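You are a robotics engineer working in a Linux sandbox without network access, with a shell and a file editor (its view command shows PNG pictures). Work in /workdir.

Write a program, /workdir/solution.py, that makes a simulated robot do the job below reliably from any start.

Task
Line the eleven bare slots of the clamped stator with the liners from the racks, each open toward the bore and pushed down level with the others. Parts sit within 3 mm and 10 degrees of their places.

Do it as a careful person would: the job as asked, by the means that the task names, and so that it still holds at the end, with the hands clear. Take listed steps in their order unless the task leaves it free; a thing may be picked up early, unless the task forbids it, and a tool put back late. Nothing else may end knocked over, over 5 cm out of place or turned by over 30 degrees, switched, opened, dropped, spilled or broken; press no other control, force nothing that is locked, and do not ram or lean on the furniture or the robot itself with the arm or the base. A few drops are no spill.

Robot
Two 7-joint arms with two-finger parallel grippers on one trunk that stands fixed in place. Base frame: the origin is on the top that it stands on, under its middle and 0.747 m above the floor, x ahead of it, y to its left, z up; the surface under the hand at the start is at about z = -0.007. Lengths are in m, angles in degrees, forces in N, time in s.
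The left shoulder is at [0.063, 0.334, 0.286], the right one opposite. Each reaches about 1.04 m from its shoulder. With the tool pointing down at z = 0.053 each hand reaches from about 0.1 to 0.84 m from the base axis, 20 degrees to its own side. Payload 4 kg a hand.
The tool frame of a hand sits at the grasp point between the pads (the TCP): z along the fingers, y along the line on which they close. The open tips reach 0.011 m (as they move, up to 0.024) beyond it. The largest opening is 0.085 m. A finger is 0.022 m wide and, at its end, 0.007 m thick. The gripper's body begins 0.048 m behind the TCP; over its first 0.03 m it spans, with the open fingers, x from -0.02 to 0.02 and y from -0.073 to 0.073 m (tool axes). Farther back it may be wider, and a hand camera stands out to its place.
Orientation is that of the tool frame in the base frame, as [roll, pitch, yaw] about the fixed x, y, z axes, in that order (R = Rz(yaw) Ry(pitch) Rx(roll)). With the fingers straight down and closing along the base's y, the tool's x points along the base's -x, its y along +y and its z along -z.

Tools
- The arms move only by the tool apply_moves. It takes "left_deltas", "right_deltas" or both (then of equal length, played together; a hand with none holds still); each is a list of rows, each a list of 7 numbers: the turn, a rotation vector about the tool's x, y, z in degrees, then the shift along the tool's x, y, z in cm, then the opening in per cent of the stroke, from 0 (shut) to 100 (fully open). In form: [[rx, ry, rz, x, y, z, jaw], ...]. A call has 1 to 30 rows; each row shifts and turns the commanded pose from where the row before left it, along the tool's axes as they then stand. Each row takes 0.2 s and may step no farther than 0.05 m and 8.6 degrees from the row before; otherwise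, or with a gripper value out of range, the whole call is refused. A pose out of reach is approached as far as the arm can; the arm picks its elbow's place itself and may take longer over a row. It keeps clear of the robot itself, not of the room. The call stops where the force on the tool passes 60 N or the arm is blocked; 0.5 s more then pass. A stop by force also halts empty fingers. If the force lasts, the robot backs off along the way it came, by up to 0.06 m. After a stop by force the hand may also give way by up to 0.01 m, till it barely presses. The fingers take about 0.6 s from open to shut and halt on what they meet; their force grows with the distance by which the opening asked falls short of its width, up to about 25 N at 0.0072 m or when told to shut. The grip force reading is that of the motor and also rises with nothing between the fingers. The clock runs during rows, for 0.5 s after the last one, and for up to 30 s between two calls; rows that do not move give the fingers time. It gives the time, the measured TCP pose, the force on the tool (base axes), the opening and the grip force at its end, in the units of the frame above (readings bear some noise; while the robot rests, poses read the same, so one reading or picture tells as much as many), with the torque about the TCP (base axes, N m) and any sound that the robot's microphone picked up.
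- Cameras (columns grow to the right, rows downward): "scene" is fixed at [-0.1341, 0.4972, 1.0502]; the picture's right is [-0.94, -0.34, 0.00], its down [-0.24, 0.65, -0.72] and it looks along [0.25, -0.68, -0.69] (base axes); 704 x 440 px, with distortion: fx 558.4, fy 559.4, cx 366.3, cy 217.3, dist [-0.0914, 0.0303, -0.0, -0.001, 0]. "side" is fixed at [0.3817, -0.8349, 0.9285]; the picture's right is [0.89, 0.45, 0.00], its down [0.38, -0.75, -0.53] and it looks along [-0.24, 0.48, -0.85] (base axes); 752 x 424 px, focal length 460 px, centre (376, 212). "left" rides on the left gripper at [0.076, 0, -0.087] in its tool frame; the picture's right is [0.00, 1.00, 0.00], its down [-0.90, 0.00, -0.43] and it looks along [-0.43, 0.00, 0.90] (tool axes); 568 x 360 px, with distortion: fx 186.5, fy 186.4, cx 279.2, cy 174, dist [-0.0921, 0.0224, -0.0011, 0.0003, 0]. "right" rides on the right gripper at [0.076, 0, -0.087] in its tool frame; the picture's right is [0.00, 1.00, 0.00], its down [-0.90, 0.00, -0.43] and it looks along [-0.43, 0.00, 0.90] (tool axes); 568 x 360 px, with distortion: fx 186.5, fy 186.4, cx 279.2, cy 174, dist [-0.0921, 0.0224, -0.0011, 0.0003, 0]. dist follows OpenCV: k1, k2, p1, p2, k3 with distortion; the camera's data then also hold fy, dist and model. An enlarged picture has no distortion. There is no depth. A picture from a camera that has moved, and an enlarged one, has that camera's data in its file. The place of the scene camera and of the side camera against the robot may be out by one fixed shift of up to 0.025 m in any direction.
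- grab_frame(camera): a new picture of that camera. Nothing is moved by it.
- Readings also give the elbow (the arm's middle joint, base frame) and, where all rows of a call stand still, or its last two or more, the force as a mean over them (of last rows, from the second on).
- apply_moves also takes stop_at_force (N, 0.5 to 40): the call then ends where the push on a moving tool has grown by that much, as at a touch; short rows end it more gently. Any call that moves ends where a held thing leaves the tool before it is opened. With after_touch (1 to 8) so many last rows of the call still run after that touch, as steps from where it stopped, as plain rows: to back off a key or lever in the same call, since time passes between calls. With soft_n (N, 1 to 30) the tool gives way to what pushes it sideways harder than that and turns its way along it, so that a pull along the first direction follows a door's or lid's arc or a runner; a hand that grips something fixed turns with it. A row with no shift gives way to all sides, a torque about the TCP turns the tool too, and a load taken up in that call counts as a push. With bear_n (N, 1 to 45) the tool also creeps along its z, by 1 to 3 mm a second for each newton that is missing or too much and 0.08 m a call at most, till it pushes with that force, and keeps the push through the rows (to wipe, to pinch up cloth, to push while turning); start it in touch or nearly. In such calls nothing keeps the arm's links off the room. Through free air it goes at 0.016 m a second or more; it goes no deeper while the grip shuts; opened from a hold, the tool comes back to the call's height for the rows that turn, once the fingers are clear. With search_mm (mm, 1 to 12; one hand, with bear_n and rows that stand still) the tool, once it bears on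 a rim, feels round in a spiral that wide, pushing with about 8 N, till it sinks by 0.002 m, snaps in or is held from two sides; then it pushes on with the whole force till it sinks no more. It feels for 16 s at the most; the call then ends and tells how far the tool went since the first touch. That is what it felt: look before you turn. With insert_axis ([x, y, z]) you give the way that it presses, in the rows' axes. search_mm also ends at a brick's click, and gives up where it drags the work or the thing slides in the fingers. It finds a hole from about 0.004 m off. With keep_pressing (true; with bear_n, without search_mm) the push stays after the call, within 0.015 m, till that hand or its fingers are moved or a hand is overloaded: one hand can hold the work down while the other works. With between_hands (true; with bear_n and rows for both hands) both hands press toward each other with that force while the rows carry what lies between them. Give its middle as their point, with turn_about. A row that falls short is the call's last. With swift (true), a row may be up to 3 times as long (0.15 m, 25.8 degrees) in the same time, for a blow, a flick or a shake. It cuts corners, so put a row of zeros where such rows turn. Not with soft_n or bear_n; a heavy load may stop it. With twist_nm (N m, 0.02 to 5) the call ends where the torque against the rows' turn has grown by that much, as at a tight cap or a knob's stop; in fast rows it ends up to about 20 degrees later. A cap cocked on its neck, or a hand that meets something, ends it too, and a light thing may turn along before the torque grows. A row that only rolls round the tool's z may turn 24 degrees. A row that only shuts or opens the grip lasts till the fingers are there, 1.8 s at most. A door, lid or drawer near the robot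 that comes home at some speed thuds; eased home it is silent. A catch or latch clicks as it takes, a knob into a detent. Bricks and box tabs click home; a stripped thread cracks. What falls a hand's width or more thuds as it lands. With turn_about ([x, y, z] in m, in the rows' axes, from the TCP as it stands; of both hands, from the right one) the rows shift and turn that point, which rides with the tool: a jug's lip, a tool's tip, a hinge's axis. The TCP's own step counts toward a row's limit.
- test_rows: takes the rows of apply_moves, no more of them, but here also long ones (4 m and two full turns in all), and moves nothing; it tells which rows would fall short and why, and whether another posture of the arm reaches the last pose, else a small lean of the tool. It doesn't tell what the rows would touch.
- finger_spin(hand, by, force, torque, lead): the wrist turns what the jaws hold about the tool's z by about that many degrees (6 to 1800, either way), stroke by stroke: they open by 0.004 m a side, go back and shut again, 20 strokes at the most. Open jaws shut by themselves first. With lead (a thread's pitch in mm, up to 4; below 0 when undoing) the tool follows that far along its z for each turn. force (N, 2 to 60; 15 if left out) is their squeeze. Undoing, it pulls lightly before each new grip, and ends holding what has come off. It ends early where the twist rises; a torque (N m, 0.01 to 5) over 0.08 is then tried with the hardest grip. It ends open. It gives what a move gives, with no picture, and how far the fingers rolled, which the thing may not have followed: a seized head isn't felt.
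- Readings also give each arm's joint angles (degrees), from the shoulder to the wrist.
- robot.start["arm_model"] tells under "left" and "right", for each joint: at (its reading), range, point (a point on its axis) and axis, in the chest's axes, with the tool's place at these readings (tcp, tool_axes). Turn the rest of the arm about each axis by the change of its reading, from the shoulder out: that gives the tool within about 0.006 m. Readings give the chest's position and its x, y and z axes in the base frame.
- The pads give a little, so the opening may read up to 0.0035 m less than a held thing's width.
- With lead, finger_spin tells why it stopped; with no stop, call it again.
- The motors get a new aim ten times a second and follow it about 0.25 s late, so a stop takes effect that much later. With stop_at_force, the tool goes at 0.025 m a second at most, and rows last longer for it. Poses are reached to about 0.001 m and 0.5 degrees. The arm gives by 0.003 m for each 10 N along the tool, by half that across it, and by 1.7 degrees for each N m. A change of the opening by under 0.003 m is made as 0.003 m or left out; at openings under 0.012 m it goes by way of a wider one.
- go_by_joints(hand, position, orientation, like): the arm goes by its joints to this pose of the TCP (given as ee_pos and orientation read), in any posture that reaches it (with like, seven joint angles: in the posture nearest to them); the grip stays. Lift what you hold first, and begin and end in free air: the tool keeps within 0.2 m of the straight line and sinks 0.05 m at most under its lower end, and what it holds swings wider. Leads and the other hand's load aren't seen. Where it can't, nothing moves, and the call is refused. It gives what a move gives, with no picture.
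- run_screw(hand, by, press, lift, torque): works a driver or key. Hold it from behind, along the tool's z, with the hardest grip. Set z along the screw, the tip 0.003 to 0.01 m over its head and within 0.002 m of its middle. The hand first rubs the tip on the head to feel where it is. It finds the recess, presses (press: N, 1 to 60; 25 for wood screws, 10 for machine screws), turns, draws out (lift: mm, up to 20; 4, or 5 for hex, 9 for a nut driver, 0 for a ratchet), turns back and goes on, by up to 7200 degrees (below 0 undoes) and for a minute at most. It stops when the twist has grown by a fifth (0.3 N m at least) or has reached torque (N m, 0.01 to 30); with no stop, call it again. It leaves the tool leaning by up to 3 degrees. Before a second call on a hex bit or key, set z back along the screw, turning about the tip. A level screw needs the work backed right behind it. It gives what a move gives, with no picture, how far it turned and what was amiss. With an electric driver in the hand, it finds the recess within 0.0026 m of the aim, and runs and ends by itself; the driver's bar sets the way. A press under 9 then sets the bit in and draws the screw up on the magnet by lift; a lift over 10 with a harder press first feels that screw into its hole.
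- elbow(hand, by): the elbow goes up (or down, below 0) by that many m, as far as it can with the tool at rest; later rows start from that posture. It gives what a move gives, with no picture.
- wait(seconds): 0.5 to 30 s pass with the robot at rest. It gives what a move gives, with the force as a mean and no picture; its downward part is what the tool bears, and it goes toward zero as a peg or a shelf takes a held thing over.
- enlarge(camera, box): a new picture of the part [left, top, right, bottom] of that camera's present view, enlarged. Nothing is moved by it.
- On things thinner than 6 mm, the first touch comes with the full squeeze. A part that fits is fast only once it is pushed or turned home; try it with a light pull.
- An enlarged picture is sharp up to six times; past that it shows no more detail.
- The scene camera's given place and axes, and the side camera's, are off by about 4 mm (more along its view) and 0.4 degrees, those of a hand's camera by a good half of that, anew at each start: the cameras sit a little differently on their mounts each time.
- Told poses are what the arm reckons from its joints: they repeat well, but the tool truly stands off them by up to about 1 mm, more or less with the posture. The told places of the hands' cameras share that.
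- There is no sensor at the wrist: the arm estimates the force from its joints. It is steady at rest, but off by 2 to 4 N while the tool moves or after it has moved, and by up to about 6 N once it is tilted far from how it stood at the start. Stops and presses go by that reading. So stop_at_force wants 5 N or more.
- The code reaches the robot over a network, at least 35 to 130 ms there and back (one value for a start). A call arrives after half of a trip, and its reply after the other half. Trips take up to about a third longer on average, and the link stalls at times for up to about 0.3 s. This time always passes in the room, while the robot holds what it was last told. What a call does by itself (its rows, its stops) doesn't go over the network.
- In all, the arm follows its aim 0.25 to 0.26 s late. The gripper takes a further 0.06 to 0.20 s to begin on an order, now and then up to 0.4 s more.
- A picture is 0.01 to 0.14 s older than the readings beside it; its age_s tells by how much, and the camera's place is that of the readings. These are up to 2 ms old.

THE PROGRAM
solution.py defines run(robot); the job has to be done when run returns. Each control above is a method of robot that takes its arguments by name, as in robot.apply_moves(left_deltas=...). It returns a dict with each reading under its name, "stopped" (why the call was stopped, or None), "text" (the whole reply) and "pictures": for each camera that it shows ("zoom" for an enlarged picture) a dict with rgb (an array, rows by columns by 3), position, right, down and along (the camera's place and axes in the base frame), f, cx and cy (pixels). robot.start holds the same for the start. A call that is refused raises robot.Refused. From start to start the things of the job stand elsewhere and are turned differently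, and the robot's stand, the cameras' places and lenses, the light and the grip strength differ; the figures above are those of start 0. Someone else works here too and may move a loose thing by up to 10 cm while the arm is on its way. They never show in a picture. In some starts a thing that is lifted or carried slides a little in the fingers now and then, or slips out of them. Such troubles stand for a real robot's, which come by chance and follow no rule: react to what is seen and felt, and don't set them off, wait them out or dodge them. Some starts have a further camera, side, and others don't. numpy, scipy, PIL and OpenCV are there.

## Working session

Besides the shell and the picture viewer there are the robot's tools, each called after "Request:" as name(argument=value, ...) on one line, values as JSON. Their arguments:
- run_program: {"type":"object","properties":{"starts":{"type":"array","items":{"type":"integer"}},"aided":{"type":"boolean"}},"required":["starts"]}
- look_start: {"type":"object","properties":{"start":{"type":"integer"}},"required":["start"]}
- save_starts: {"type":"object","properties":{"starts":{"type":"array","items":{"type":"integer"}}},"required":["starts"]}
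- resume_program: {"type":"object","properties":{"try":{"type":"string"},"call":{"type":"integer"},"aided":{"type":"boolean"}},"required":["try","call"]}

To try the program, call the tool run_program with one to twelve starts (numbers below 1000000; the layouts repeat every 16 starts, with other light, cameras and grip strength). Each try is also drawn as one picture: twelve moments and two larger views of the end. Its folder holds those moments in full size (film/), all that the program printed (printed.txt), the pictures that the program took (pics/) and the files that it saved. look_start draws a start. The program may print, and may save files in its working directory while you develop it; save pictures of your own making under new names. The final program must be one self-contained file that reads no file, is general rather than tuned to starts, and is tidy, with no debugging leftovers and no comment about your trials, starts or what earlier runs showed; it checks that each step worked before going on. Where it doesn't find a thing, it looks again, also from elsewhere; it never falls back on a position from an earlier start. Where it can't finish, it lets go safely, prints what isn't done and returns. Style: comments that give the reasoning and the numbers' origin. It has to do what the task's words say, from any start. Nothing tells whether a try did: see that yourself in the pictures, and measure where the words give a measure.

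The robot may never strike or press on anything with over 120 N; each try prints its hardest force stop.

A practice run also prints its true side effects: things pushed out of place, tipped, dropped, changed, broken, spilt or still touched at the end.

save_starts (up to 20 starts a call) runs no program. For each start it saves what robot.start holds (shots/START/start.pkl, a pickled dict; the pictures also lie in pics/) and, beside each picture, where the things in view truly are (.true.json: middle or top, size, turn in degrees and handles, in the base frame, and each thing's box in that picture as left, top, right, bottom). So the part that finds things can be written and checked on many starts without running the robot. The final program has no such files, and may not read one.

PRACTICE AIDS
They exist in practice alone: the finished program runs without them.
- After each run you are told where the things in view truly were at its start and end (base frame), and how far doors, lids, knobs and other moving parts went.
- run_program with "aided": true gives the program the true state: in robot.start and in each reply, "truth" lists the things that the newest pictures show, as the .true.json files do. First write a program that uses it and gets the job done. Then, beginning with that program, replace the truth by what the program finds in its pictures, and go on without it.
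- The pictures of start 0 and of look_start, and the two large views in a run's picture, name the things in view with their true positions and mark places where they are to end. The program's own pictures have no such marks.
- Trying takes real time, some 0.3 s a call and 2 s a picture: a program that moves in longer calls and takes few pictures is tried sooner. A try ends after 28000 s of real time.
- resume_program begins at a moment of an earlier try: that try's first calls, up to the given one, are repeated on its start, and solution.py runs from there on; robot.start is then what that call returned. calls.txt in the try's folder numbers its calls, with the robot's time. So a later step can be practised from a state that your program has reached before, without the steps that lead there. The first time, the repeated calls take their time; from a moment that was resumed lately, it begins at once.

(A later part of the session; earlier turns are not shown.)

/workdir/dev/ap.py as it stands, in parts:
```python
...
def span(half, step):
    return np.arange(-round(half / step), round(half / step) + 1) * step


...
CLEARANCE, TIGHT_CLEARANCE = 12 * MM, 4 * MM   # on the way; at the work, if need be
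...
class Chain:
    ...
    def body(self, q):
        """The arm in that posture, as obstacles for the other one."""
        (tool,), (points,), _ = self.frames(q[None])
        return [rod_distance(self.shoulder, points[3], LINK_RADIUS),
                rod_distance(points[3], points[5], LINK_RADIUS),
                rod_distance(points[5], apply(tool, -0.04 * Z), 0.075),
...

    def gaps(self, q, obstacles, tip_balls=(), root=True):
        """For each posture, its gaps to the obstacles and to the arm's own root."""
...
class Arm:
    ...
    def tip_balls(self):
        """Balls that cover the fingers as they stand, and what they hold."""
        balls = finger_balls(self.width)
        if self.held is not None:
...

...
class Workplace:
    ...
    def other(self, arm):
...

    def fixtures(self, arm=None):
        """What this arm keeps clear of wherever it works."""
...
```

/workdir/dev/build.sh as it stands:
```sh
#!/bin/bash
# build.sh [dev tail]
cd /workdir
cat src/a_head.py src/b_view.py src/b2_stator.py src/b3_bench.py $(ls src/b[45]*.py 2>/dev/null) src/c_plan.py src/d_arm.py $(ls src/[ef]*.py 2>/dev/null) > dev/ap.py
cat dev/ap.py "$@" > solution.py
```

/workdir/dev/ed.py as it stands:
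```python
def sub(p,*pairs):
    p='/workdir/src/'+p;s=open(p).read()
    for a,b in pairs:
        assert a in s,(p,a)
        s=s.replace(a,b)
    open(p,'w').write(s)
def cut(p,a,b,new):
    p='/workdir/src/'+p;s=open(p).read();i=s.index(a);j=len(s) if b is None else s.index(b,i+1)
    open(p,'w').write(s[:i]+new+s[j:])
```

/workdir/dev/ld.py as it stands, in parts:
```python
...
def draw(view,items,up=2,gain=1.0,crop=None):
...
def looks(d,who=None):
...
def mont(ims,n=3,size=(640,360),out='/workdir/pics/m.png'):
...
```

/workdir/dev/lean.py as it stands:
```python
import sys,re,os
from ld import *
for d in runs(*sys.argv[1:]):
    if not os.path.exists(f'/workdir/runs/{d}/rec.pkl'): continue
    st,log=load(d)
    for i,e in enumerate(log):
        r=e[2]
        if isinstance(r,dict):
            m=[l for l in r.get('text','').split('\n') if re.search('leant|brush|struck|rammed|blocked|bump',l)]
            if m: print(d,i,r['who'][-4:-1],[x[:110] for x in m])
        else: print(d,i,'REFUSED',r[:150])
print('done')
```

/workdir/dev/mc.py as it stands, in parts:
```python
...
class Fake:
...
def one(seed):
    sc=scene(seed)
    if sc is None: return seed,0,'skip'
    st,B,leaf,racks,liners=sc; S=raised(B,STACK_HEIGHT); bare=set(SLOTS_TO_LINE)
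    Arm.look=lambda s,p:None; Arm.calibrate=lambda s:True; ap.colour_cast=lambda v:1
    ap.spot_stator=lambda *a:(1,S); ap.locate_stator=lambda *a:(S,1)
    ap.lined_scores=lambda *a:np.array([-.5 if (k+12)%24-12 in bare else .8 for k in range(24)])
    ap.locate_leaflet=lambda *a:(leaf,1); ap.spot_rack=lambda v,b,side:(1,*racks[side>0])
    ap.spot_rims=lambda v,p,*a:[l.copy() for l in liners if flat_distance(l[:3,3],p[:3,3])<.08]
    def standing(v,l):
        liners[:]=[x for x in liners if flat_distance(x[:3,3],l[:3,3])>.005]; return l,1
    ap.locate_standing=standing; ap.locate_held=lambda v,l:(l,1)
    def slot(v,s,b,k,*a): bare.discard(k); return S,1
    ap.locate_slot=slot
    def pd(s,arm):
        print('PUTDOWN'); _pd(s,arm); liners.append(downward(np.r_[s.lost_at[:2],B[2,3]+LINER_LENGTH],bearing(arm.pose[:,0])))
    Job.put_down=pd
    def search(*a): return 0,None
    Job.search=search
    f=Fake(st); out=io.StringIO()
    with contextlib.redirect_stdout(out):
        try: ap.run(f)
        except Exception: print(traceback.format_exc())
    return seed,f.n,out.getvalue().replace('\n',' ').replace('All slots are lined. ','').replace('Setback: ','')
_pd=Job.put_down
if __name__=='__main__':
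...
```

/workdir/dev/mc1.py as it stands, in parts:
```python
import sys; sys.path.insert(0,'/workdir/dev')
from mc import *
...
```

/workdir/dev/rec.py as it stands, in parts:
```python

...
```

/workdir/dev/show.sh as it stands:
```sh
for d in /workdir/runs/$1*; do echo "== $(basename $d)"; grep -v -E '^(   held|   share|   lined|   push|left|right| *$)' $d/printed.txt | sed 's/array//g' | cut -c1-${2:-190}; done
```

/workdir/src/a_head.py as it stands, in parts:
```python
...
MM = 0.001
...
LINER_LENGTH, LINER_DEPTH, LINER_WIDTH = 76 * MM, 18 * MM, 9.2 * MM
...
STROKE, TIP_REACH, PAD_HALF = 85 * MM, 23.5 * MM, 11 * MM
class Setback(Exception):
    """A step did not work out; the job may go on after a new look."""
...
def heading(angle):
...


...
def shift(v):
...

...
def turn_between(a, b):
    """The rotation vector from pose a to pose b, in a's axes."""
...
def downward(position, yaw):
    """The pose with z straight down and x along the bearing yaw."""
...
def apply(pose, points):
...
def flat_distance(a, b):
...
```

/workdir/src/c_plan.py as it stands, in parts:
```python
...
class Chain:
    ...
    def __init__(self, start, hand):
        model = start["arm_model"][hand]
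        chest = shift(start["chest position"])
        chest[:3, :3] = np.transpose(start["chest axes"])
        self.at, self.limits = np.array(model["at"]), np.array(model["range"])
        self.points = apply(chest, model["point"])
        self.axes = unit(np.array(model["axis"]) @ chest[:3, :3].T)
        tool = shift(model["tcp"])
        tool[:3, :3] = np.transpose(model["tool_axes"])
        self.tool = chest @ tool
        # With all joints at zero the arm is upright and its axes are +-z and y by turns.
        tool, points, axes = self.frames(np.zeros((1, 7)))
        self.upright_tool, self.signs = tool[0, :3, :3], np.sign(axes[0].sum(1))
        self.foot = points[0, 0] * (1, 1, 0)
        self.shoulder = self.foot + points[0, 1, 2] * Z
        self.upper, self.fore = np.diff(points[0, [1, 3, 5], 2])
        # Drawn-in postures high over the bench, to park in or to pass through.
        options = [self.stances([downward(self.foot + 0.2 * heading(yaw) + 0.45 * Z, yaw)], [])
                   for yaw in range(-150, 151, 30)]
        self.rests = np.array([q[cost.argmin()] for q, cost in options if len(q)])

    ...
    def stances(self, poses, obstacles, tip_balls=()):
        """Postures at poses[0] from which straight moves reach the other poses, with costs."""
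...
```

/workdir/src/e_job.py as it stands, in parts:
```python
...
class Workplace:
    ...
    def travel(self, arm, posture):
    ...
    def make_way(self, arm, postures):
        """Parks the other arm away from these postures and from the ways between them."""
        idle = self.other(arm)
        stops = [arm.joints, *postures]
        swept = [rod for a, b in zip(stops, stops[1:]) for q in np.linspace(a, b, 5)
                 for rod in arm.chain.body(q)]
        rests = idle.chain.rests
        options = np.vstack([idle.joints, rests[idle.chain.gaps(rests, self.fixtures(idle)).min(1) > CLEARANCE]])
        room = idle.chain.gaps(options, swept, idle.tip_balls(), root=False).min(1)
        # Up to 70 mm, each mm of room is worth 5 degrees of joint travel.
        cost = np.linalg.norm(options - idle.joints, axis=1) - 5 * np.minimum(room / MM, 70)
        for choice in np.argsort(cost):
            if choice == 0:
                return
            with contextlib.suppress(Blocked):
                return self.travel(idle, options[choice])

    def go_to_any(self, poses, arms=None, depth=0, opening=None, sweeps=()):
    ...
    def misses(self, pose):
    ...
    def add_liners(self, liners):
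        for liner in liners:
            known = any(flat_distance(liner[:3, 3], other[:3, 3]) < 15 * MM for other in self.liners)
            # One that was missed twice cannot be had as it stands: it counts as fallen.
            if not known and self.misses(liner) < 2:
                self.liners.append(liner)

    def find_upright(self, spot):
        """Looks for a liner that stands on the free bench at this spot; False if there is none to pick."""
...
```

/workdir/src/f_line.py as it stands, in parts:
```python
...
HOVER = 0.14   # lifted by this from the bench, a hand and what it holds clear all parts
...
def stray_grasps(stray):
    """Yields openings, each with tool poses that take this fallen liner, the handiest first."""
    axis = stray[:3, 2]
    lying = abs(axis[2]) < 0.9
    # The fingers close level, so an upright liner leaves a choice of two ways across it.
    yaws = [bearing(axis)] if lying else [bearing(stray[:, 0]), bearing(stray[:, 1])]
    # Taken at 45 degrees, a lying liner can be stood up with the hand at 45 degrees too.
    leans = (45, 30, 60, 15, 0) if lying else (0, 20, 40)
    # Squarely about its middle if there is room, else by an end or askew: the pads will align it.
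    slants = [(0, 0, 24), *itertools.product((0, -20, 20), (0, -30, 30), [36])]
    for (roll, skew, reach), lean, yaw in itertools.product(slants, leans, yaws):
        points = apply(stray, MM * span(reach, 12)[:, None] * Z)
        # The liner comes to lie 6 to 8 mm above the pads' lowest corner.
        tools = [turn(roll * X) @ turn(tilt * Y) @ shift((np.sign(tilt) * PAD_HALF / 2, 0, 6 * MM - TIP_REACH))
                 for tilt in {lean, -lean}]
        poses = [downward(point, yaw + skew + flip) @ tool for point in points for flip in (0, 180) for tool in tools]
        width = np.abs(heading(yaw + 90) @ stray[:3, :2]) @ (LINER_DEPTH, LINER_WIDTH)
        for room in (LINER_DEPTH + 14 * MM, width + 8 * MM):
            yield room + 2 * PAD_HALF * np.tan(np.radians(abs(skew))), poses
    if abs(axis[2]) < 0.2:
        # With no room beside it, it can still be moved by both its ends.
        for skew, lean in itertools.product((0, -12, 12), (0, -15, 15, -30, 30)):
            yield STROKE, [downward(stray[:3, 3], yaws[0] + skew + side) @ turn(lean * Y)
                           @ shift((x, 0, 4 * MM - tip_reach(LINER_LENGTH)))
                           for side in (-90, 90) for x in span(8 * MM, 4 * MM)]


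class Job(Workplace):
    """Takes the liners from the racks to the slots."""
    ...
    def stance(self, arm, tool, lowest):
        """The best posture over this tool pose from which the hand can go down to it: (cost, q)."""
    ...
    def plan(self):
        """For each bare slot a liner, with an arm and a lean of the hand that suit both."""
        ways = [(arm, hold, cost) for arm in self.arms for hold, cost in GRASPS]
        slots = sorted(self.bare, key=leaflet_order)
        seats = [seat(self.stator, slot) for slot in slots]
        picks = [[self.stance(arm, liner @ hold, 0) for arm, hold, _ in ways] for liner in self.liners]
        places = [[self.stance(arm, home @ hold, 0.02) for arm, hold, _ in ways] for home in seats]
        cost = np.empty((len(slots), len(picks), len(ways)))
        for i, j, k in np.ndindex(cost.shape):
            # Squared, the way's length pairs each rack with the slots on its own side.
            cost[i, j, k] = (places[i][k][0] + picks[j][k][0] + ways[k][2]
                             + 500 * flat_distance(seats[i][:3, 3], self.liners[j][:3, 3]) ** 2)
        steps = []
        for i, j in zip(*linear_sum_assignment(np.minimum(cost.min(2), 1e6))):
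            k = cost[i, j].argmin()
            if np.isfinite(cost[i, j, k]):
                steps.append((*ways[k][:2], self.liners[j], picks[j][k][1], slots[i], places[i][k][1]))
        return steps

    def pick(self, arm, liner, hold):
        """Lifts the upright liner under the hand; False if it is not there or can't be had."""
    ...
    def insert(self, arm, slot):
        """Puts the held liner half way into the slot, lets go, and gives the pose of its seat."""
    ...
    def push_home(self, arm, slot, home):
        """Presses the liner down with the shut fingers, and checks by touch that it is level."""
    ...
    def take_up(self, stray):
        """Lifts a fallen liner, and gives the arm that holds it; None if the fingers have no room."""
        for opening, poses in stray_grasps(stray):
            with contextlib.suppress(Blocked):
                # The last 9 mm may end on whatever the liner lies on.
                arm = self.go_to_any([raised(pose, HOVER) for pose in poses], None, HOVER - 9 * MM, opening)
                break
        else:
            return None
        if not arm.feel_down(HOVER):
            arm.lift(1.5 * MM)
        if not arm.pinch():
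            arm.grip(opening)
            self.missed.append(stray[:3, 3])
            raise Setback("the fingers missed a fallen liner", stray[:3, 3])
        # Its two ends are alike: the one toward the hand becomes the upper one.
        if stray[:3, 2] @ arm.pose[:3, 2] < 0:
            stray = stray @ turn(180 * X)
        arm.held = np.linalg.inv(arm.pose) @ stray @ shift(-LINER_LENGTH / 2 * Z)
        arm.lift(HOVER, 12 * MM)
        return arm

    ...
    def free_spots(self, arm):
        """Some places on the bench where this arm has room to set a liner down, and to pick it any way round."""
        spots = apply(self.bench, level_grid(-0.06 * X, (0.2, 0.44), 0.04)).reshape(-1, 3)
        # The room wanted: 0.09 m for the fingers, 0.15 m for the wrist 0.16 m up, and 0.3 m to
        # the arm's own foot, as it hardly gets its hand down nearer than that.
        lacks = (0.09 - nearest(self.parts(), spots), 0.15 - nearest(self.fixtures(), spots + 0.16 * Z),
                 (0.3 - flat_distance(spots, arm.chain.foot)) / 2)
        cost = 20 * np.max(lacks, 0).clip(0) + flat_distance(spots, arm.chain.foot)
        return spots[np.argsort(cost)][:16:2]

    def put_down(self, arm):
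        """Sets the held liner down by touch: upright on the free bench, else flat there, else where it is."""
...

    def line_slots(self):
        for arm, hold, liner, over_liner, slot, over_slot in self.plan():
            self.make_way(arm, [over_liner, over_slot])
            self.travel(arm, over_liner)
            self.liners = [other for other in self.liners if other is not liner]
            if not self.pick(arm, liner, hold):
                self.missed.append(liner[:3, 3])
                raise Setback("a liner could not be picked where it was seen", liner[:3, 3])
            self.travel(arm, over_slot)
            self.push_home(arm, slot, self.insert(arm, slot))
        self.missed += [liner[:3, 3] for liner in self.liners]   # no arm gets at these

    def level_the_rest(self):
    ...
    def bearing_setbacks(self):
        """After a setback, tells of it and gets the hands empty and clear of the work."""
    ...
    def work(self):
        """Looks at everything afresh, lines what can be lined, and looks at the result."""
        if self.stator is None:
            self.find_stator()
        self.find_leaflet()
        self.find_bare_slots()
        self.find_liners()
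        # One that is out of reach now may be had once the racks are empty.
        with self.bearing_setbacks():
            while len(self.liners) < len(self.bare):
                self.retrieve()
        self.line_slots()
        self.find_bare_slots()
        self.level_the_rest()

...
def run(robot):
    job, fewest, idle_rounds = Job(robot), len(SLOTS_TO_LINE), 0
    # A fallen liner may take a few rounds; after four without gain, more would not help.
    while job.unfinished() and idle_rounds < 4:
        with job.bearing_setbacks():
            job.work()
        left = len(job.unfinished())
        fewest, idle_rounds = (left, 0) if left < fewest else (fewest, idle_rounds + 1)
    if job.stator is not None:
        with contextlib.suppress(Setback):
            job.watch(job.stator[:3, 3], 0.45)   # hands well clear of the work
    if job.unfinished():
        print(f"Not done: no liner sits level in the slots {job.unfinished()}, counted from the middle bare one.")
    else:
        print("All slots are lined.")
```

```bash
cd /workdir && cat > /tmp/e7.py <<'EOF'
import sys; sys.path.insert(0,'/workdir/dev')
from ed import *
sub('c_plan.py',
('''        options = [self.stances([downward(self.foot + 0.2 * heading(yaw) + 0.45 * Z, yaw)], [])
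                   for yaw in range(-150, 151, 30)]''',
'''        options = [self.stances([downward(self.foot + radius * heading(yaw) + 0.45 * Z, yaw)], [])
                   for yaw in range(-150, 151, 30) for radius in (0.2, 0.36)]'''))
sub('e_job.py',
('''            # One that was missed twice cannot be had as it stands: it counts as fallen.
            if not known and self.misses(liner) < 2:
                self.liners.append(liner)
''','''            # What was missed three times is not the upright liner that it looks like.
            if not known and self.misses(liner) < 3:
                self.liners.append(liner)

    def forget(self, liner):
        self.liners = [other for other in self.liners if other is not liner]
'''))
sub('f_line.py',
('''        picks = [[self.stance(arm, liner @ hold, 0) for arm, hold, _ in ways] for liner in self.liners]
''','''        liners = [liner for liner in self.liners if self.misses(liner) < 2]
        picks = [[self.stance(arm, liner @ hold, 0) for arm, hold, _ in ways] for liner in liners]
'''),
('''self.liners[j][:3, 3]) ** 2)''','''liners[j][:3, 3]) ** 2)'''),
('''self.liners[j], picks''','''liners[j], picks'''),
('''    def line_slots(self):
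        for arm, hold, liner, over_liner, slot, over_slot in self.plan():
            self.make_way(arm, [over_liner, over_slot])
            self.travel(arm, over_liner)
            self.liners = [other for other in self.liners if other is not liner]
            if not self.pick(arm, liner, hold):
                self.missed.append(liner[:3, 3])
                raise Setback("a liner could not be picked where it was seen", liner[:3, 3])
            self.travel(arm, over_slot)
            self.push_home(arm, slot, self.insert(arm, slot))
        self.missed += [liner[:3, 3] for liner in self.liners]   # no arm gets at these
''','''    def move_awkward_liners(self):
        """Stands on the free bench the liners that no arm can take in a way that suits a slot."""
        planned = [liner for _, _, liner, *_ in self.plan()]
        awkward = [liner for liner in self.liners if not any(liner is other for other in planned)]
        for liner in awkward[:len(self.bare) - len(planned)]:
            self.forget(liner)
            arm = self.take_up(liner @ shift(LINER_LENGTH / 2 * Z))
            if arm is None:
                self.liners.append(liner)   # there will be more room once its neighbours are gone
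            else:
                self.put_down(arm)
                self.find_upright(self.lost_at)

    def line_slots(self):
        for arm, hold, liner, over_liner, slot, over_slot in self.plan():
            self.missed.append(liner[:3, 3])   # till it is in the fingers
            self.make_way(arm, [over_liner, over_slot])
            self.travel(arm, over_liner)
            self.forget(liner)
            if not self.pick(arm, liner, hold):
                raise Setback("a liner could not be picked where it was seen", liner[:3, 3])
            self.missed.pop()
            self.travel(arm, over_slot)
            self.push_home(arm, slot, self.insert(arm, slot))
'''),
('''        with self.bearing_setbacks():
            while len(self.liners)''','''        with self.bearing_setbacks():
            self.move_awkward_liners()
            while len(self.liners)'''),
('''"""Lifts a fallen liner, and gives''','''"""Lifts a liner any way round, and gives'''),
('''"the fingers missed a fallen liner"''','''"the fingers missed a liner"'''))
EOF
python /tmp/e7.py; dev/build.sh; cd dev; python - <<'EOF'
s=open('mc.py').read()
s=s.replace("    Job.put_down=pd\n","""    Job.put_down=pd
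    def tu(s,stray):
        arm=_tu(s,stray)
        if arm: standing(None,stray); print('TOOK',arm.hand[0],turn_between(arm.held,np.eye(4)).round(),round(1e3*(stray[2,3]+.038-apply(arm.pose,TIP_REACH*Z)[2]+HOVER)))
        else: print('NOROOM')
        return arm
    Job.take_up=tu
""").replace("_pd=Job.put_down","_pd=Job.put_down;_tu=Job.take_up").replace("print('PUTDOWN')","print('PUT')")
open('mc.py','w').write(s)
EOF
timeout 570 python mc.py '[8,38,79,120,148,150,191,200,207,216,236,242,255,311,328,335,63,65,70,82,108,218,232,324,326,264]' | sed 's/a missing liner is not to be seen\./M/g; s/counted from the middle bare one//'
```

```text
8 8 231 TOOK l [ 0. -0. 90.] 20 PUT 
38 6 264 TOOK l [  62.   -0. -169.] 15 PUT TOOK l [  62.   -0. -169.] 15 PUT TOOK l [ -0. -40.   0.] 15 PUT 
79 15 258 TOOK r [ 16. -16.  89.] 18 PUT TOOK l [ 31. -31.  86.] 15 PUT 
120 8 229 TOOK l [ 0. -0. 90.] 20 PUT 
148 4 235 TOOK r [  0. -40.  -0.] 15 PUT 
150 6 263 TOOK l [  62.   -0. -169.] 15 PUT TOOK l [ -0. -40.   0.] 15 PUT TOOK l [ -0. -40.   0.] 15 PUT 
191 15 239 TOOK r [ 16. -16.  89.] 18 PUT 
200 8 231 TOOK l [ 0. -0. 90.] 20 PUT 
207 15 236 TOOK l [ 16. -16.  89.] 18 PUT 
216 8 230 TOOK l [ 0. -0. 90.] 20 PUT 
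236 12 238 TOOK r [ 16. -16.  89.] 18 PUT 
242 2 256 TOOK r [ -0. -40.   0.] 15 PUT TOOK r [ 16. -16.  89.] 18 PUT M 
255 15 247 TOOK r [ -0. -40.   0.] 15 PUT TOOK r [ -0. -40.   0.] 15 PUT 
311 7 239 TOOK l [-16. -16. -89.] 18 PUT 
328 8 236 TOOK l [ 0. -0. 90.] 20 PUT 
335 15 274 TOOK r [ -0. -40.   0.] 15 PUT TOOK r [ -0. -40.   0.] 15 PUT TOOK r [ -0. -40.   0.] 15 PUT TOOK r [ 16. -16.  89.] 18 PUT 
63 15 231 no free way for the left arm. 
65 1 227 no free way for the right arm. 
70 6 235 no free way for the right arm. 
82 2 227 no free way for the left arm. 
218 10 263 no free way for the left arm. no free way for the left arm. TOOK l [ 0.  0. -0.] 56 PUT 
232 8 241 no free way for the left arm. PUT 
324 4 230 no free way for the left arm. 
326 6 261 no free way for the right arm. no free way for the right arm. TOOK r [ -0.   0. 180.] 20 PUT 
16 layouts; 26 runs 0 not done 24 with setbacks 209.00518012046814
```

```bash
cd /workdir/dev && cat > mc4.py <<'EOF'
from mc import *
np.set_printoptions(precision=0,suppress=True,linewidth=220)
_m=Job.make_way
def mw(s,arm,P):
    a=arm.joints; _m(s,arm,P); idle=s.other(arm)
    if len(P)==2 and not seen and arm.chain.gaps(np.array(P),idle.chain.body(idle.joints),root=False).min()<0:
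        seen.append(1); stops=[a,*P]; R=idle.chain.rests
        swept=[rod for a,b in zip(stops,stops[1:]) for q in np.linspace(a,b,5) for rod in arm.chain.body(q)]
        e=lambda *x:print(*x,file=sys.stderr)
        e(arm.hand,*stops,idle.joints)
        e(' fix ',idle.chain.gaps(R,s.fixtures(idle)).min(1)*1e3)
        e(' room',idle.chain.gaps(R,swept,idle.tip_balls(),root=False).min(1)*1e3)
        e(' goal',np.array([arm.chain.gaps(np.array(P),idle.chain.body(r),root=False).min() for r in R])*1e3)
Job.make_way=mw
for seed in eval(sys.argv[1]):
    seen=[]; one(seed)
EOF
python mc4.py '[63,65,326]' 2>&1 | sed 's/array//g; s/\. / /g; s/  */ /g'
```

```text
left [148 -15 -1 92 -0 102 1.] [ 68 65 1 21 -11 92 -101.] [67 44 1 65 -2 81 -3.] [ 62 -15 2 93 0 102 -1.]
 fix [ 64 53 72 53 134 66 138 77 138 191 138 174 138 185 138 200 137 87 54 -40 127 81.]
 room [ -87 -81 -109 -74 -126 -71 -110 -70 -94 -73 -78 -78 -65 -89 -57 -108 -79 -115 -84 -105 -63 -96.]
 goal [ 82 111 95 111 111 111 111 110 11 72 -71 -25 -78 -28 -48 -96 46 -9 107 111 97 111.]
right [122 -15 2 93 0 102 -1.] [ 72 63 -1 24 1 93 -58.] [67 30 -2 90 1 60 0.] [-32 -15 -1 92 -0 102 1.]
 fix [127 81 54 -40 138 87 138 200 138 164 138 126 138 200 138 200 138 200 138 200 138 200.]
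 room [ -51 -45 -80 -89 -77 -73 -63 -86 -72 -84 -82 -68 -36 -51 -52 -44 -75 -38 -111 -35 -108 -35.]
 goal [ 52 86 78 86 16 -18 -72 -91 -106 9 -121 21 -22 76 76 86 77 86 53 86 36 86.]
right [122 -15 2 93 0 102 -1.] [ 73 59 -1 33 1 88 -80.] [64 34 -2 83 1 63 7.] [-32 -15 -1 92 -0 102 1.]
 fix [127 82 54 -40 137 87 138 200 138 200 138 149 138 200 138 200 138 200 138 200 138 200.]
 room [ -39 -41 -92 -78 -87 -72 -55 -83 -72 -73 -92 -55 -35 -42 -51 -34 -82 -29 -119 -27 -92 -29.]
 goal [ 42 71 69 71 10 -31 -79 -111 -103 -33 -116 34 -15 66 71 71 70 71 43 71 26 71.]
```

```bash
cd /workdir && cat > /tmp/e8.py <<'EOF'
import sys; sys.path.insert(0,'/workdir/dev')
from ed import *
cut('e_job.py','        stops = [arm.joints, *postures]','        for choice in np.argsort(cost):','''        rests = idle.chain.rests
        options = np.vstack([idle.joints, rests[idle.chain.gaps(rests, self.fixtures(idle)).min(1) > CLEARANCE]])

        def room(series):
            rods = [rod for q in series for rod in arm.chain.body(q)]
            return np.minimum(idle.chain.gaps(options, rods, idle.tip_balls(), root=False).min(1) / MM, 70)

        # Up to 70 mm, each mm of room is worth 5 degrees of joint travel; less on the ways, which can be bent.
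        ways = np.vstack([np.linspace(a, b, 5) for a, b in zip([arm.joints, *postures], postures)])
        cost = np.linalg.norm(options - idle.joints, axis=1) - 5 * room(postures) - 3 * room(ways)
''')
sub('f_line.py',
('''        points = apply(stray, MM * span(reach, 12)[:, None] * Z)
''','''        points = apply(stray, MM * span(reach, 12)[:, None] * Z)
        points = points[points[:, 2] > stray[2, 3] - 15 * MM]   # any lower, and its top would meet the palm
'''),
('''        cost = 20 * np.max(lacks, 0).clip(0) + flat_distance(spots, arm.chain.foot)
''','''        cost = 20 * np.max(lacks, 0).clip(0) + flat_distance(spots, arm.chain.foot)
        cost += [self.misses(shift(spot)) for spot in spots]
'''))
EOF
python /tmp/e8.py; dev/build.sh; cd dev; timeout 570 python mc.py '[63,65,70,82,108,218,232,324,326,264,81,98,111,161,175,214,296,344]' | sed 's/a missing liner is not to be seen\./M/g; s/counted from the middle bare one//'
cat > awk.py <<'EOF'

# ---- dev: practise moving awkward liners, with only slanted grasps allowed for some of them
_mal, _sg, _n = Job.move_awkward_liners, stray_grasps, [0]
def mal(self):
    if not _n[0]:
        L = sorted(self.liners, key=lambda l: apply(np.linalg.inv(self.bench), l[:3, 3])[1])
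        for l in (L[0], L[4], L[5], L[-1]): self.missed += [l[:3, 3]] * 2
    _mal(self)
def stray_grasps(stray):
    _n[0] += 1
    return itertools.islice(_sg(stray), {1: 1, 2: 4, 3: 3, 4: 5}.get(_n[0], 0) if abs(stray[2, 2]) > .999 else 0, None)
Job.move_awkward_liners = mal
EOF
cd ..; dev/build.sh dev/tr.py dev/awk.py dev/rec.py
```

```text
218 10 263 no free way for the left arm. no free way for the left arm. TOOK l [ 0.  0. -0.] 56 PUT 
344 8 239 no free way for the left arm. PUT 
16 layouts; 18 runs 0 not done 2 with setbacks 128.63930082321167
```

Request:
run_program(starts=[900012,900020], aided=true)

```text
start 900012: the program ran to its end; ended at 2128 s after 956 calls; force stops 0; side effects: none; picture: runs/032_start900012/film.png
truly, at the start (base frame, m): short slot liner middle [0.085, -0.035, 0.045], turned -41.0 degrees; short slot liner middle [0.109, -0.056, 0.045], turned -41.0 degrees; short slot liner middle [0.133, -0.077, 0.045], turned -41.0 degrees; short slot liner middle [0.157, -0.098, 0.045], turned -41.0 degrees; short slot liner middle [0.181, -0.119, 0.045], turned -41.0 degrees; short slot liner middle [0.205, -0.14, 0.045], turned -41.0 degrees; short slot liner middle [0.48, -0.369, 0.045], turned -32.0 degrees; short slot liner middle [0.507, -0.386, 0.045], turned -32.0 degrees; short slot liner middle [0.534, -0.403, 0.045], turned -32.0 degrees; short slot liner middle [0.561, -0.42, 0.045], turned -32.0 degrees; short slot liner middle [0.588, -0.437, 0.045], turned -32.0 degrees; lining leaflet middle [0.549, -0.096, 0.131], turned -31.0 degrees; short liner rack middle [0.534, -0.403, 0.014], turned -32.0 degrees
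truly, at the end (base frame, m): short slot liner middle [0.362, -0.174, 0.049], turned -29.0 degrees; short slot liner middle [0.318, -0.169, 0.049], turned 17.0 degrees; short slot liner middle [0.334, -0.166, 0.049], turned 2.0 degrees; short slot liner middle [0.348, -0.168, 0.049], turned -12.0 degrees; short slot liner middle [0.374, -0.182, 0.049], turned -43.0 degrees; short slot liner middle [0.373, -0.089, 0.033], turned -112.0 degrees; short slot liner middle [0.391, -0.237, 0.049], turned -102.0 degrees; short slot liner middle [0.384, -0.194, 0.049], turned -59.0 degrees; short slot liner middle [0.39, -0.207, 0.049], turned -74.0 degrees; short slot liner middle [0.392, -0.222, 0.049], turned -88.0 degrees; short slot liner middle [0.385, -0.251, 0.049], turned -119.0 degrees; lining leaflet middle [0.549, -0.095, 0.131], turned -31.0 degrees

start 900020: the program ran to its end; ended at 838 s after 453 calls; force stops 0; side effects: none; picture: runs/032_start900020/film.png
truly, at the start (base frame, m): short slot liner middle [0.265, 0.315, 0.045], turned -97.0 degrees; short slot liner middle [0.261, 0.283, 0.045], turned -97.0 degrees; short slot liner middle [0.257, 0.251, 0.045], turned -97.0 degrees; short slot liner middle [0.253, 0.22, 0.045], turned -97.0 degrees; short slot liner middle [0.249, 0.188, 0.045], turned -97.0 degrees; short slot liner middle [0.244, 0.156, 0.045], turned -97.0 degrees; short slot liner middle [0.251, -0.264, 0.045], turned -120.0 degrees; short slot liner middle [0.235, -0.292, 0.045], turned -120.0 degrees; short slot liner middle [0.219, -0.319, 0.045], turned -120.0 degrees; short slot liner middle [0.203, -0.347, 0.045], turned -120.0 degrees; short slot liner middle [0.187, -0.374, 0.045],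 turned -120.0 degrees; lining leaflet middle [0.477, -0.215, 0.132], turned -96.0 degrees; long liner rack middle [0.255, 0.235, 0.014], turned -97.0 degrees; short liner rack middle [0.219, -0.319, 0.014], turned -120.0 degrees
truly, at the end (base frame, m): short slot liner middle [0.268, -0.039, 0.049], turned -69.0 degrees; short slot liner middle [0.236, -0.008, 0.049], turned -22.0 degrees; short slot liner middle [0.25, -0.015, 0.049], turned -37.0 degrees; short slot liner middle [0.261, -0.026, 0.049], turned -51.0 degrees; short slot liner middle [0.272, -0.053, 0.049], turned -82.0 degrees; short slot liner middle [0.269, -0.083, 0.049], turned -110.0 degrees; short slot liner middle [0.272, -0.068, 0.049], turned -97.0 degrees; short slot liner middle [0.262, -0.096, 0.049], turned -127.0 degrees; short slot liner middle [0.238, -0.114, 0.049], turned -155.0 degrees; short slot liner middle [0.224, -0.118, 0.049], turned -172.0 degrees; short slot liner middle [0.251, -0.107, 0.049], turned -144.0 degrees; short liner rack middle [0.219, -0.319, 0.014], turned -120.0 degrees; lining leaflet middle [0.477, -0.215, 0.132], turned -96.0 degrees
```

```bash
cd /workdir; dev/show.sh 028 150 | grep -v -E 'slid|stray [0-9]+ [0-9] 0\.[0123]|thud|put_down<g stopped in row' | head -70; cd dev; python lean.py 028 | grep -v REFUSED
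```

```text
== 028*
donegrep: /workdir/runs/028*/printed.txt: No such file or directory
```

```bash
cd /workdir && dev/show.sh 032 140 | grep -v -E 'slid|stray [0-9]+ [0-9] 0\.[012]|thud|put_down<g stopped in row' | head -90; cd dev; python lean.py 032 | grep -v REFUSED
```

```text
== 032_start900012
  took 32 right 0.0091 0.0 [0. 0. 1.]
  put 37 0.0 [-0.14 -0.28  0.04]
  took 45 right 0.0091 20.0 [-0.34  0.    0.94]
  put 50 20.0 [-0.22 -0.4   0.04]
  took 58 left 0.0168 0.0 [0.   0.01 1.  ]
  put 63 0.0 [0.14 0.28 0.04]
  took 71 left 0.0088 20.0 [ 0.34 -0.    0.94]
  put 76 20.0 [-0.26  0.36  0.04]
  stray 450 4 0.31 [ 226.88 -198.27   34.29] tilt 40.6 (([91.12, 29.27, 14.71]), 0)
  stray 461 4 0.33 [ 224.73 -209.69   42.38] tilt 27.6 (([93.27, 40.69,  6.62]), 0)
  stray 478 4 0.34 [ 457.71 -248.88   41.35] tilt 21.0 (([-66.71,  11.88,   7.65]), 0)
  stray 488 4 0.34 [ 458.31 -248.87   41.21] tilt 22.0 (([-67.31,  11.87,   7.79]), 0)
Setback: the fingers missed a liner.
  stray 549 4 0.3 [ 373.18 -163.38   97.15] tilt 63.9 (([-11.18, -10.62, -48.15]), 0)
  stray 565 4 0.31 [ 453.51 -226.32   40.09] tilt 17.7 (([-61.51,   4.32,   8.91]), 0)
  stray 573 4 0.3 [ 460.6  -246.01   42.95] tilt 24.0 (([-69.6 ,   9.01,   6.05]), 0)
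  stray 590 4 0.35 [ 321.64 -109.75   42.21] tilt 19.7 (([ 50.36,  18.75, -10.21]), 38)
  stray 598 4 0.36 [ 319.48 -116.08   43.5 ] tilt 26.5 (([ 14.52, -49.92,   5.5 ]), 0)
  stray 626 4 0.32 [33.85 43.39 85.46] tilt 11.6 (([ 284.15, -212.39,  -36.46]), 0)
Setback: the fingers missed a liner.
  stray 715 4 0.3 [ 231.27 -194.16   33.12] tilt 54.1 (([86.73, 25.16, 15.88]), 0)
  stray 725 4 0.3 [ 226.3  -207.6    44.05] tilt 28.2 (([91.7 , 38.6 ,  4.95]), 0)
  stray 743 4 0.35 [ 334.67 -110.15   31.75] tilt 49.1 (([37.33, 19.15,  0.25]), 38)
  stray 752 4 0.37 [ 320.48 -115.     40.36] tilt 27.1 (([ 13.52, -51.  ,   8.64]), 0)
  stray 761 4 0.35 [67.87 -9.19 61.04] tilt 22.0 (([ 250.13, -159.81,  -12.04]), 0)
Setback: the fingers missed a liner.
  stray 867 4 0.36 [ 360.74 -106.84   28.79] tilt 28.0 (([11.26, 15.84,  3.21]), 38)
  stray 893 4 0.39 [ 335.12 -112.93   32.5 ] tilt 46.1 (([36.88, 21.93, -0.5 ]), 38)
  stray 902 4 0.4 [ 372.5  -109.38   29.93] tilt 5.6 (([-0.5 , 18.38,  2.07]), 38)
  stray 911 4 0.34 [34.72 45.6  84.07] tilt 4.5 (([ 283.28, -214.6 ,  -35.07]), 0)
  stray 933 3 0.31 [ 688.97 -281.73   40.64] tilt 21.1 (([-297.97,   44.73,    8.36]), 0)
Setback: the fingers missed a liner.
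Not done: no liner sits level in the slots [5], counted from the middle bare one.
== 032_start900020
  took 33 left 0.0091 0.0 [0. 0. 1.]
  put 38 0.0 [0.1  0.2  0.04]
  took 46 right 0.0088 20.0 [ 0.34 -0.    0.94]
  put 51 20.0 [ 0.1  -0.36  0.04]
  took 61 right 0.0163 0.0 [ 0. -0.  1.]
  put 66 0.0 [0.14 0.32 0.04]
  took 74 right 0.0088 20.0 [ 0.34 -0.    0.94]
  put 79 20.0 [-0.1   0.2   0.04]
Setback: a liner could not be picked where it was seen.
Setback: a liner could not be picked where it was seen.
Setback: a held liner or its slot is not to be seen.
  put 240 0.0 [ 0.14 -0.16  0.04]
All slots are lined.
done
```

```bash
cd /workdir; grep -v -E '^ *$|stray [0-9]|share (rack|locate_leaflet|locate_tool)' runs/032_start900012/printed.txt | sed 's/array//g' | grep -n -E '^(left|right)|!!|Setback|lined' | cut -c1-170 | head -40; echo; grep -v -E '^ *$|stray [0-9]|share (rack|locate_leaflet|locate_tool)' runs/032_start900020/printed.txt | grep -B7 'Setback' | cut -c1-170
```

```text
2:   lined [-29 -28 -29 -30 -32 -32 -33 -33 -32  19   2 -19  -4  -1  22  36  44  40  62  71  90  90 -30 -31]
4:   lined [-27 -33 -29 -32 -34 -34  58  39  20  27  32  41  45  32  40  66  76  92  96 -30 -30 -29 -29 -27]
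6:   !! 35 81.2 move<lift<put_down<g stopped in row 18 (right hand): the force on the tool changed by [-0.7, 1.5, -0.3] 0.0091 [-0.6 -0.6  7.8] 
9:   !! 48 114.1 move<lift<put_down<g stopped in row 18 (right hand): the force on the tool changed by [0.7, -0.2, 0.8] 0.0091 [-0.   0.3  7.9] 
12:   !! 61 145.8 move<lift<put_down<g stopped in row 16 (left hand): the force on the tool changed by  [0.3, 0.7, 0.4] 0.0168 [ 0.6 -0.9  7.6] 
15:   !! 74 178.6 move<lift<put_down<g stopped in row 18 (left hand): the force on the tool changed by  [0.4, -0.1, 0.3] 0.0088 [ 0.6 -0.5  7.9] 
18:left 212.0 -0.0 3.0 [ 0.18 -0.12] True
25:right 259.6 -0.0 3.0 [0.23 0.07] True
32:left 306.9 -0.0 3.0 [ 0.16 -0.1 ] True
39:right 352.5 -0.0 3.0 [ 0.51 -0.39] True
46:right 389.4 -0.0 3.0 [ 0.53 -0.4 ] True
53:right 427.8 -0.0 3.0 [ 0.56 -0.42] True
60:right 467.5 -0.0 3.0 [ 0.44 -0.52] True
67:right 511.0 -0.0 3.0 [ 0.48 -0.66] True
74:left 562.6 -0.0 3.0 [ 0.13 -0.08] True
81:right 609.0 20.0 3.0 [ 0.11 -0.06] True
88:right 655.9 -10.0 3.0 [-0.1  -0.17] True
95:   lined [ 66  57  65  58  55 -32  33  20  18  29  41  54  59  75  59  60  66  73  90  83  95  91  89  92]
97:   lined [ 98  91  89  70  65 -34  56  24  31  32  19  24  27  25  48  71  81  74  77  82  80  81  88  94]
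98:Setback: the fingers missed a liner.
100:   lined [ 91  62  65  52  52 -32  28  23  22  33  58  76  66  72  67  71  66  69  66  71  66  84  83  90]
102:   lined [ 97  96  91  67  80 -35  70  33  27  17  17  22  22  34  45  77  75  80  76  81  79  89  90  97]
103:Setback: the fingers missed a liner.
105:   lined [ 98  83  96  85  80 -35  58  39  30  29  17  10  11  15  26  55  90  81  75  81  79  89  89  92]
107:   lined [ 97 100  95  84  71 -34  74  34  31  26  13  12  11  17  31  65  78  79  79  79  78  88  86  93]
108:Setback: the fingers missed a liner.
110:   lined [ 81  54  59  42  59 -29  49  35  23  25  46  59  65  69  62  65  68  64  72  72  83  88  94  91]
112:   lined [ 98  93  95  79  69 -34  65  43  36  24  16  12  11  19  32  64  92  75  80  86  83  88  86  89]
113:Setback: the fingers missed a liner.
115:   lined [ 92  81  86  73  75 -35  78  48  37  31  24  28  46  71  83  96  81  87  91  96  96 101  95  95]

   !! 64 160.0 move<lift<put_down<g stopped in row 18 (right hand): the force on the tool changed by [-1.2, -2.1, 1.8] 0.0163 [ 0.2 -0.   8. ] 
  put 66 0.0 [0.14 0.32 0.04]
  took 74 right 0.0088 20.0 [ 0.34 -0.    0.94]
   !! 77 191.5 move<lift<put_down<g stopped in row 17 (right hand): the force on the tool changed by [2.0, -2.6, 2.6] 0.0088 [0.2 0.3 7.9] 
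  put 79 20.0 [-0.1   0.2   0.04]
   share locate_standing 0.42
right 205.4 -0.0 3.0 [0.34 0.13] False
Setback: a liner could not be picked where it was seen.
--
   held 0.65 [-0.22  0.    0.46] [-0.07 -0.1   0.01]
   share locate_slot 0.8
   held 0.75 [ 0.11 -0.05  0.02] [-0.15 -0.17  0.  ]
   share locate_slot 0.82
   push 0.5 8
   share locate_standing 0.41
right 366.5 -0.0 3.0 [0.14 0.15] False
Setback: a liner could not be picked where it was seen.
--
   !! slid 228 [ 0.1 -0.3 -0.1  0.1] err [ 2.6 -0.6  0.2 -7.1] 0
   share locate_slot 0.86
   held 0.44 [0.23 0.08 0.56] [ 0.36  2.13 -1.  ]
   share locate_slot 0.89
   held 0.39 [0.5  0.11 0.42] [ 0.17  3.91 -0.03]
   !! slid 232 [ 0.  -0.2 -0.2 -0. ] err [-3.  -0.2 -0.7 -0.1] 0
   share locate_slot 0.86
Setback: a held liner or its slot is not to be seen.
```

```bash
cd /workdir/dev && cat > /tmp/t.py <<'EOF'
import sys; sys.path.insert(0,'/workdir/dev')
from ld import *
ims=[draw(l['view'],[],1,1.3) for l in looks('032_start900012') if 886<=l['i']<=902]
mont(ims[-8:],4,(480,320))
EOF
python /tmp/t.py
```

```text
(no output)
```

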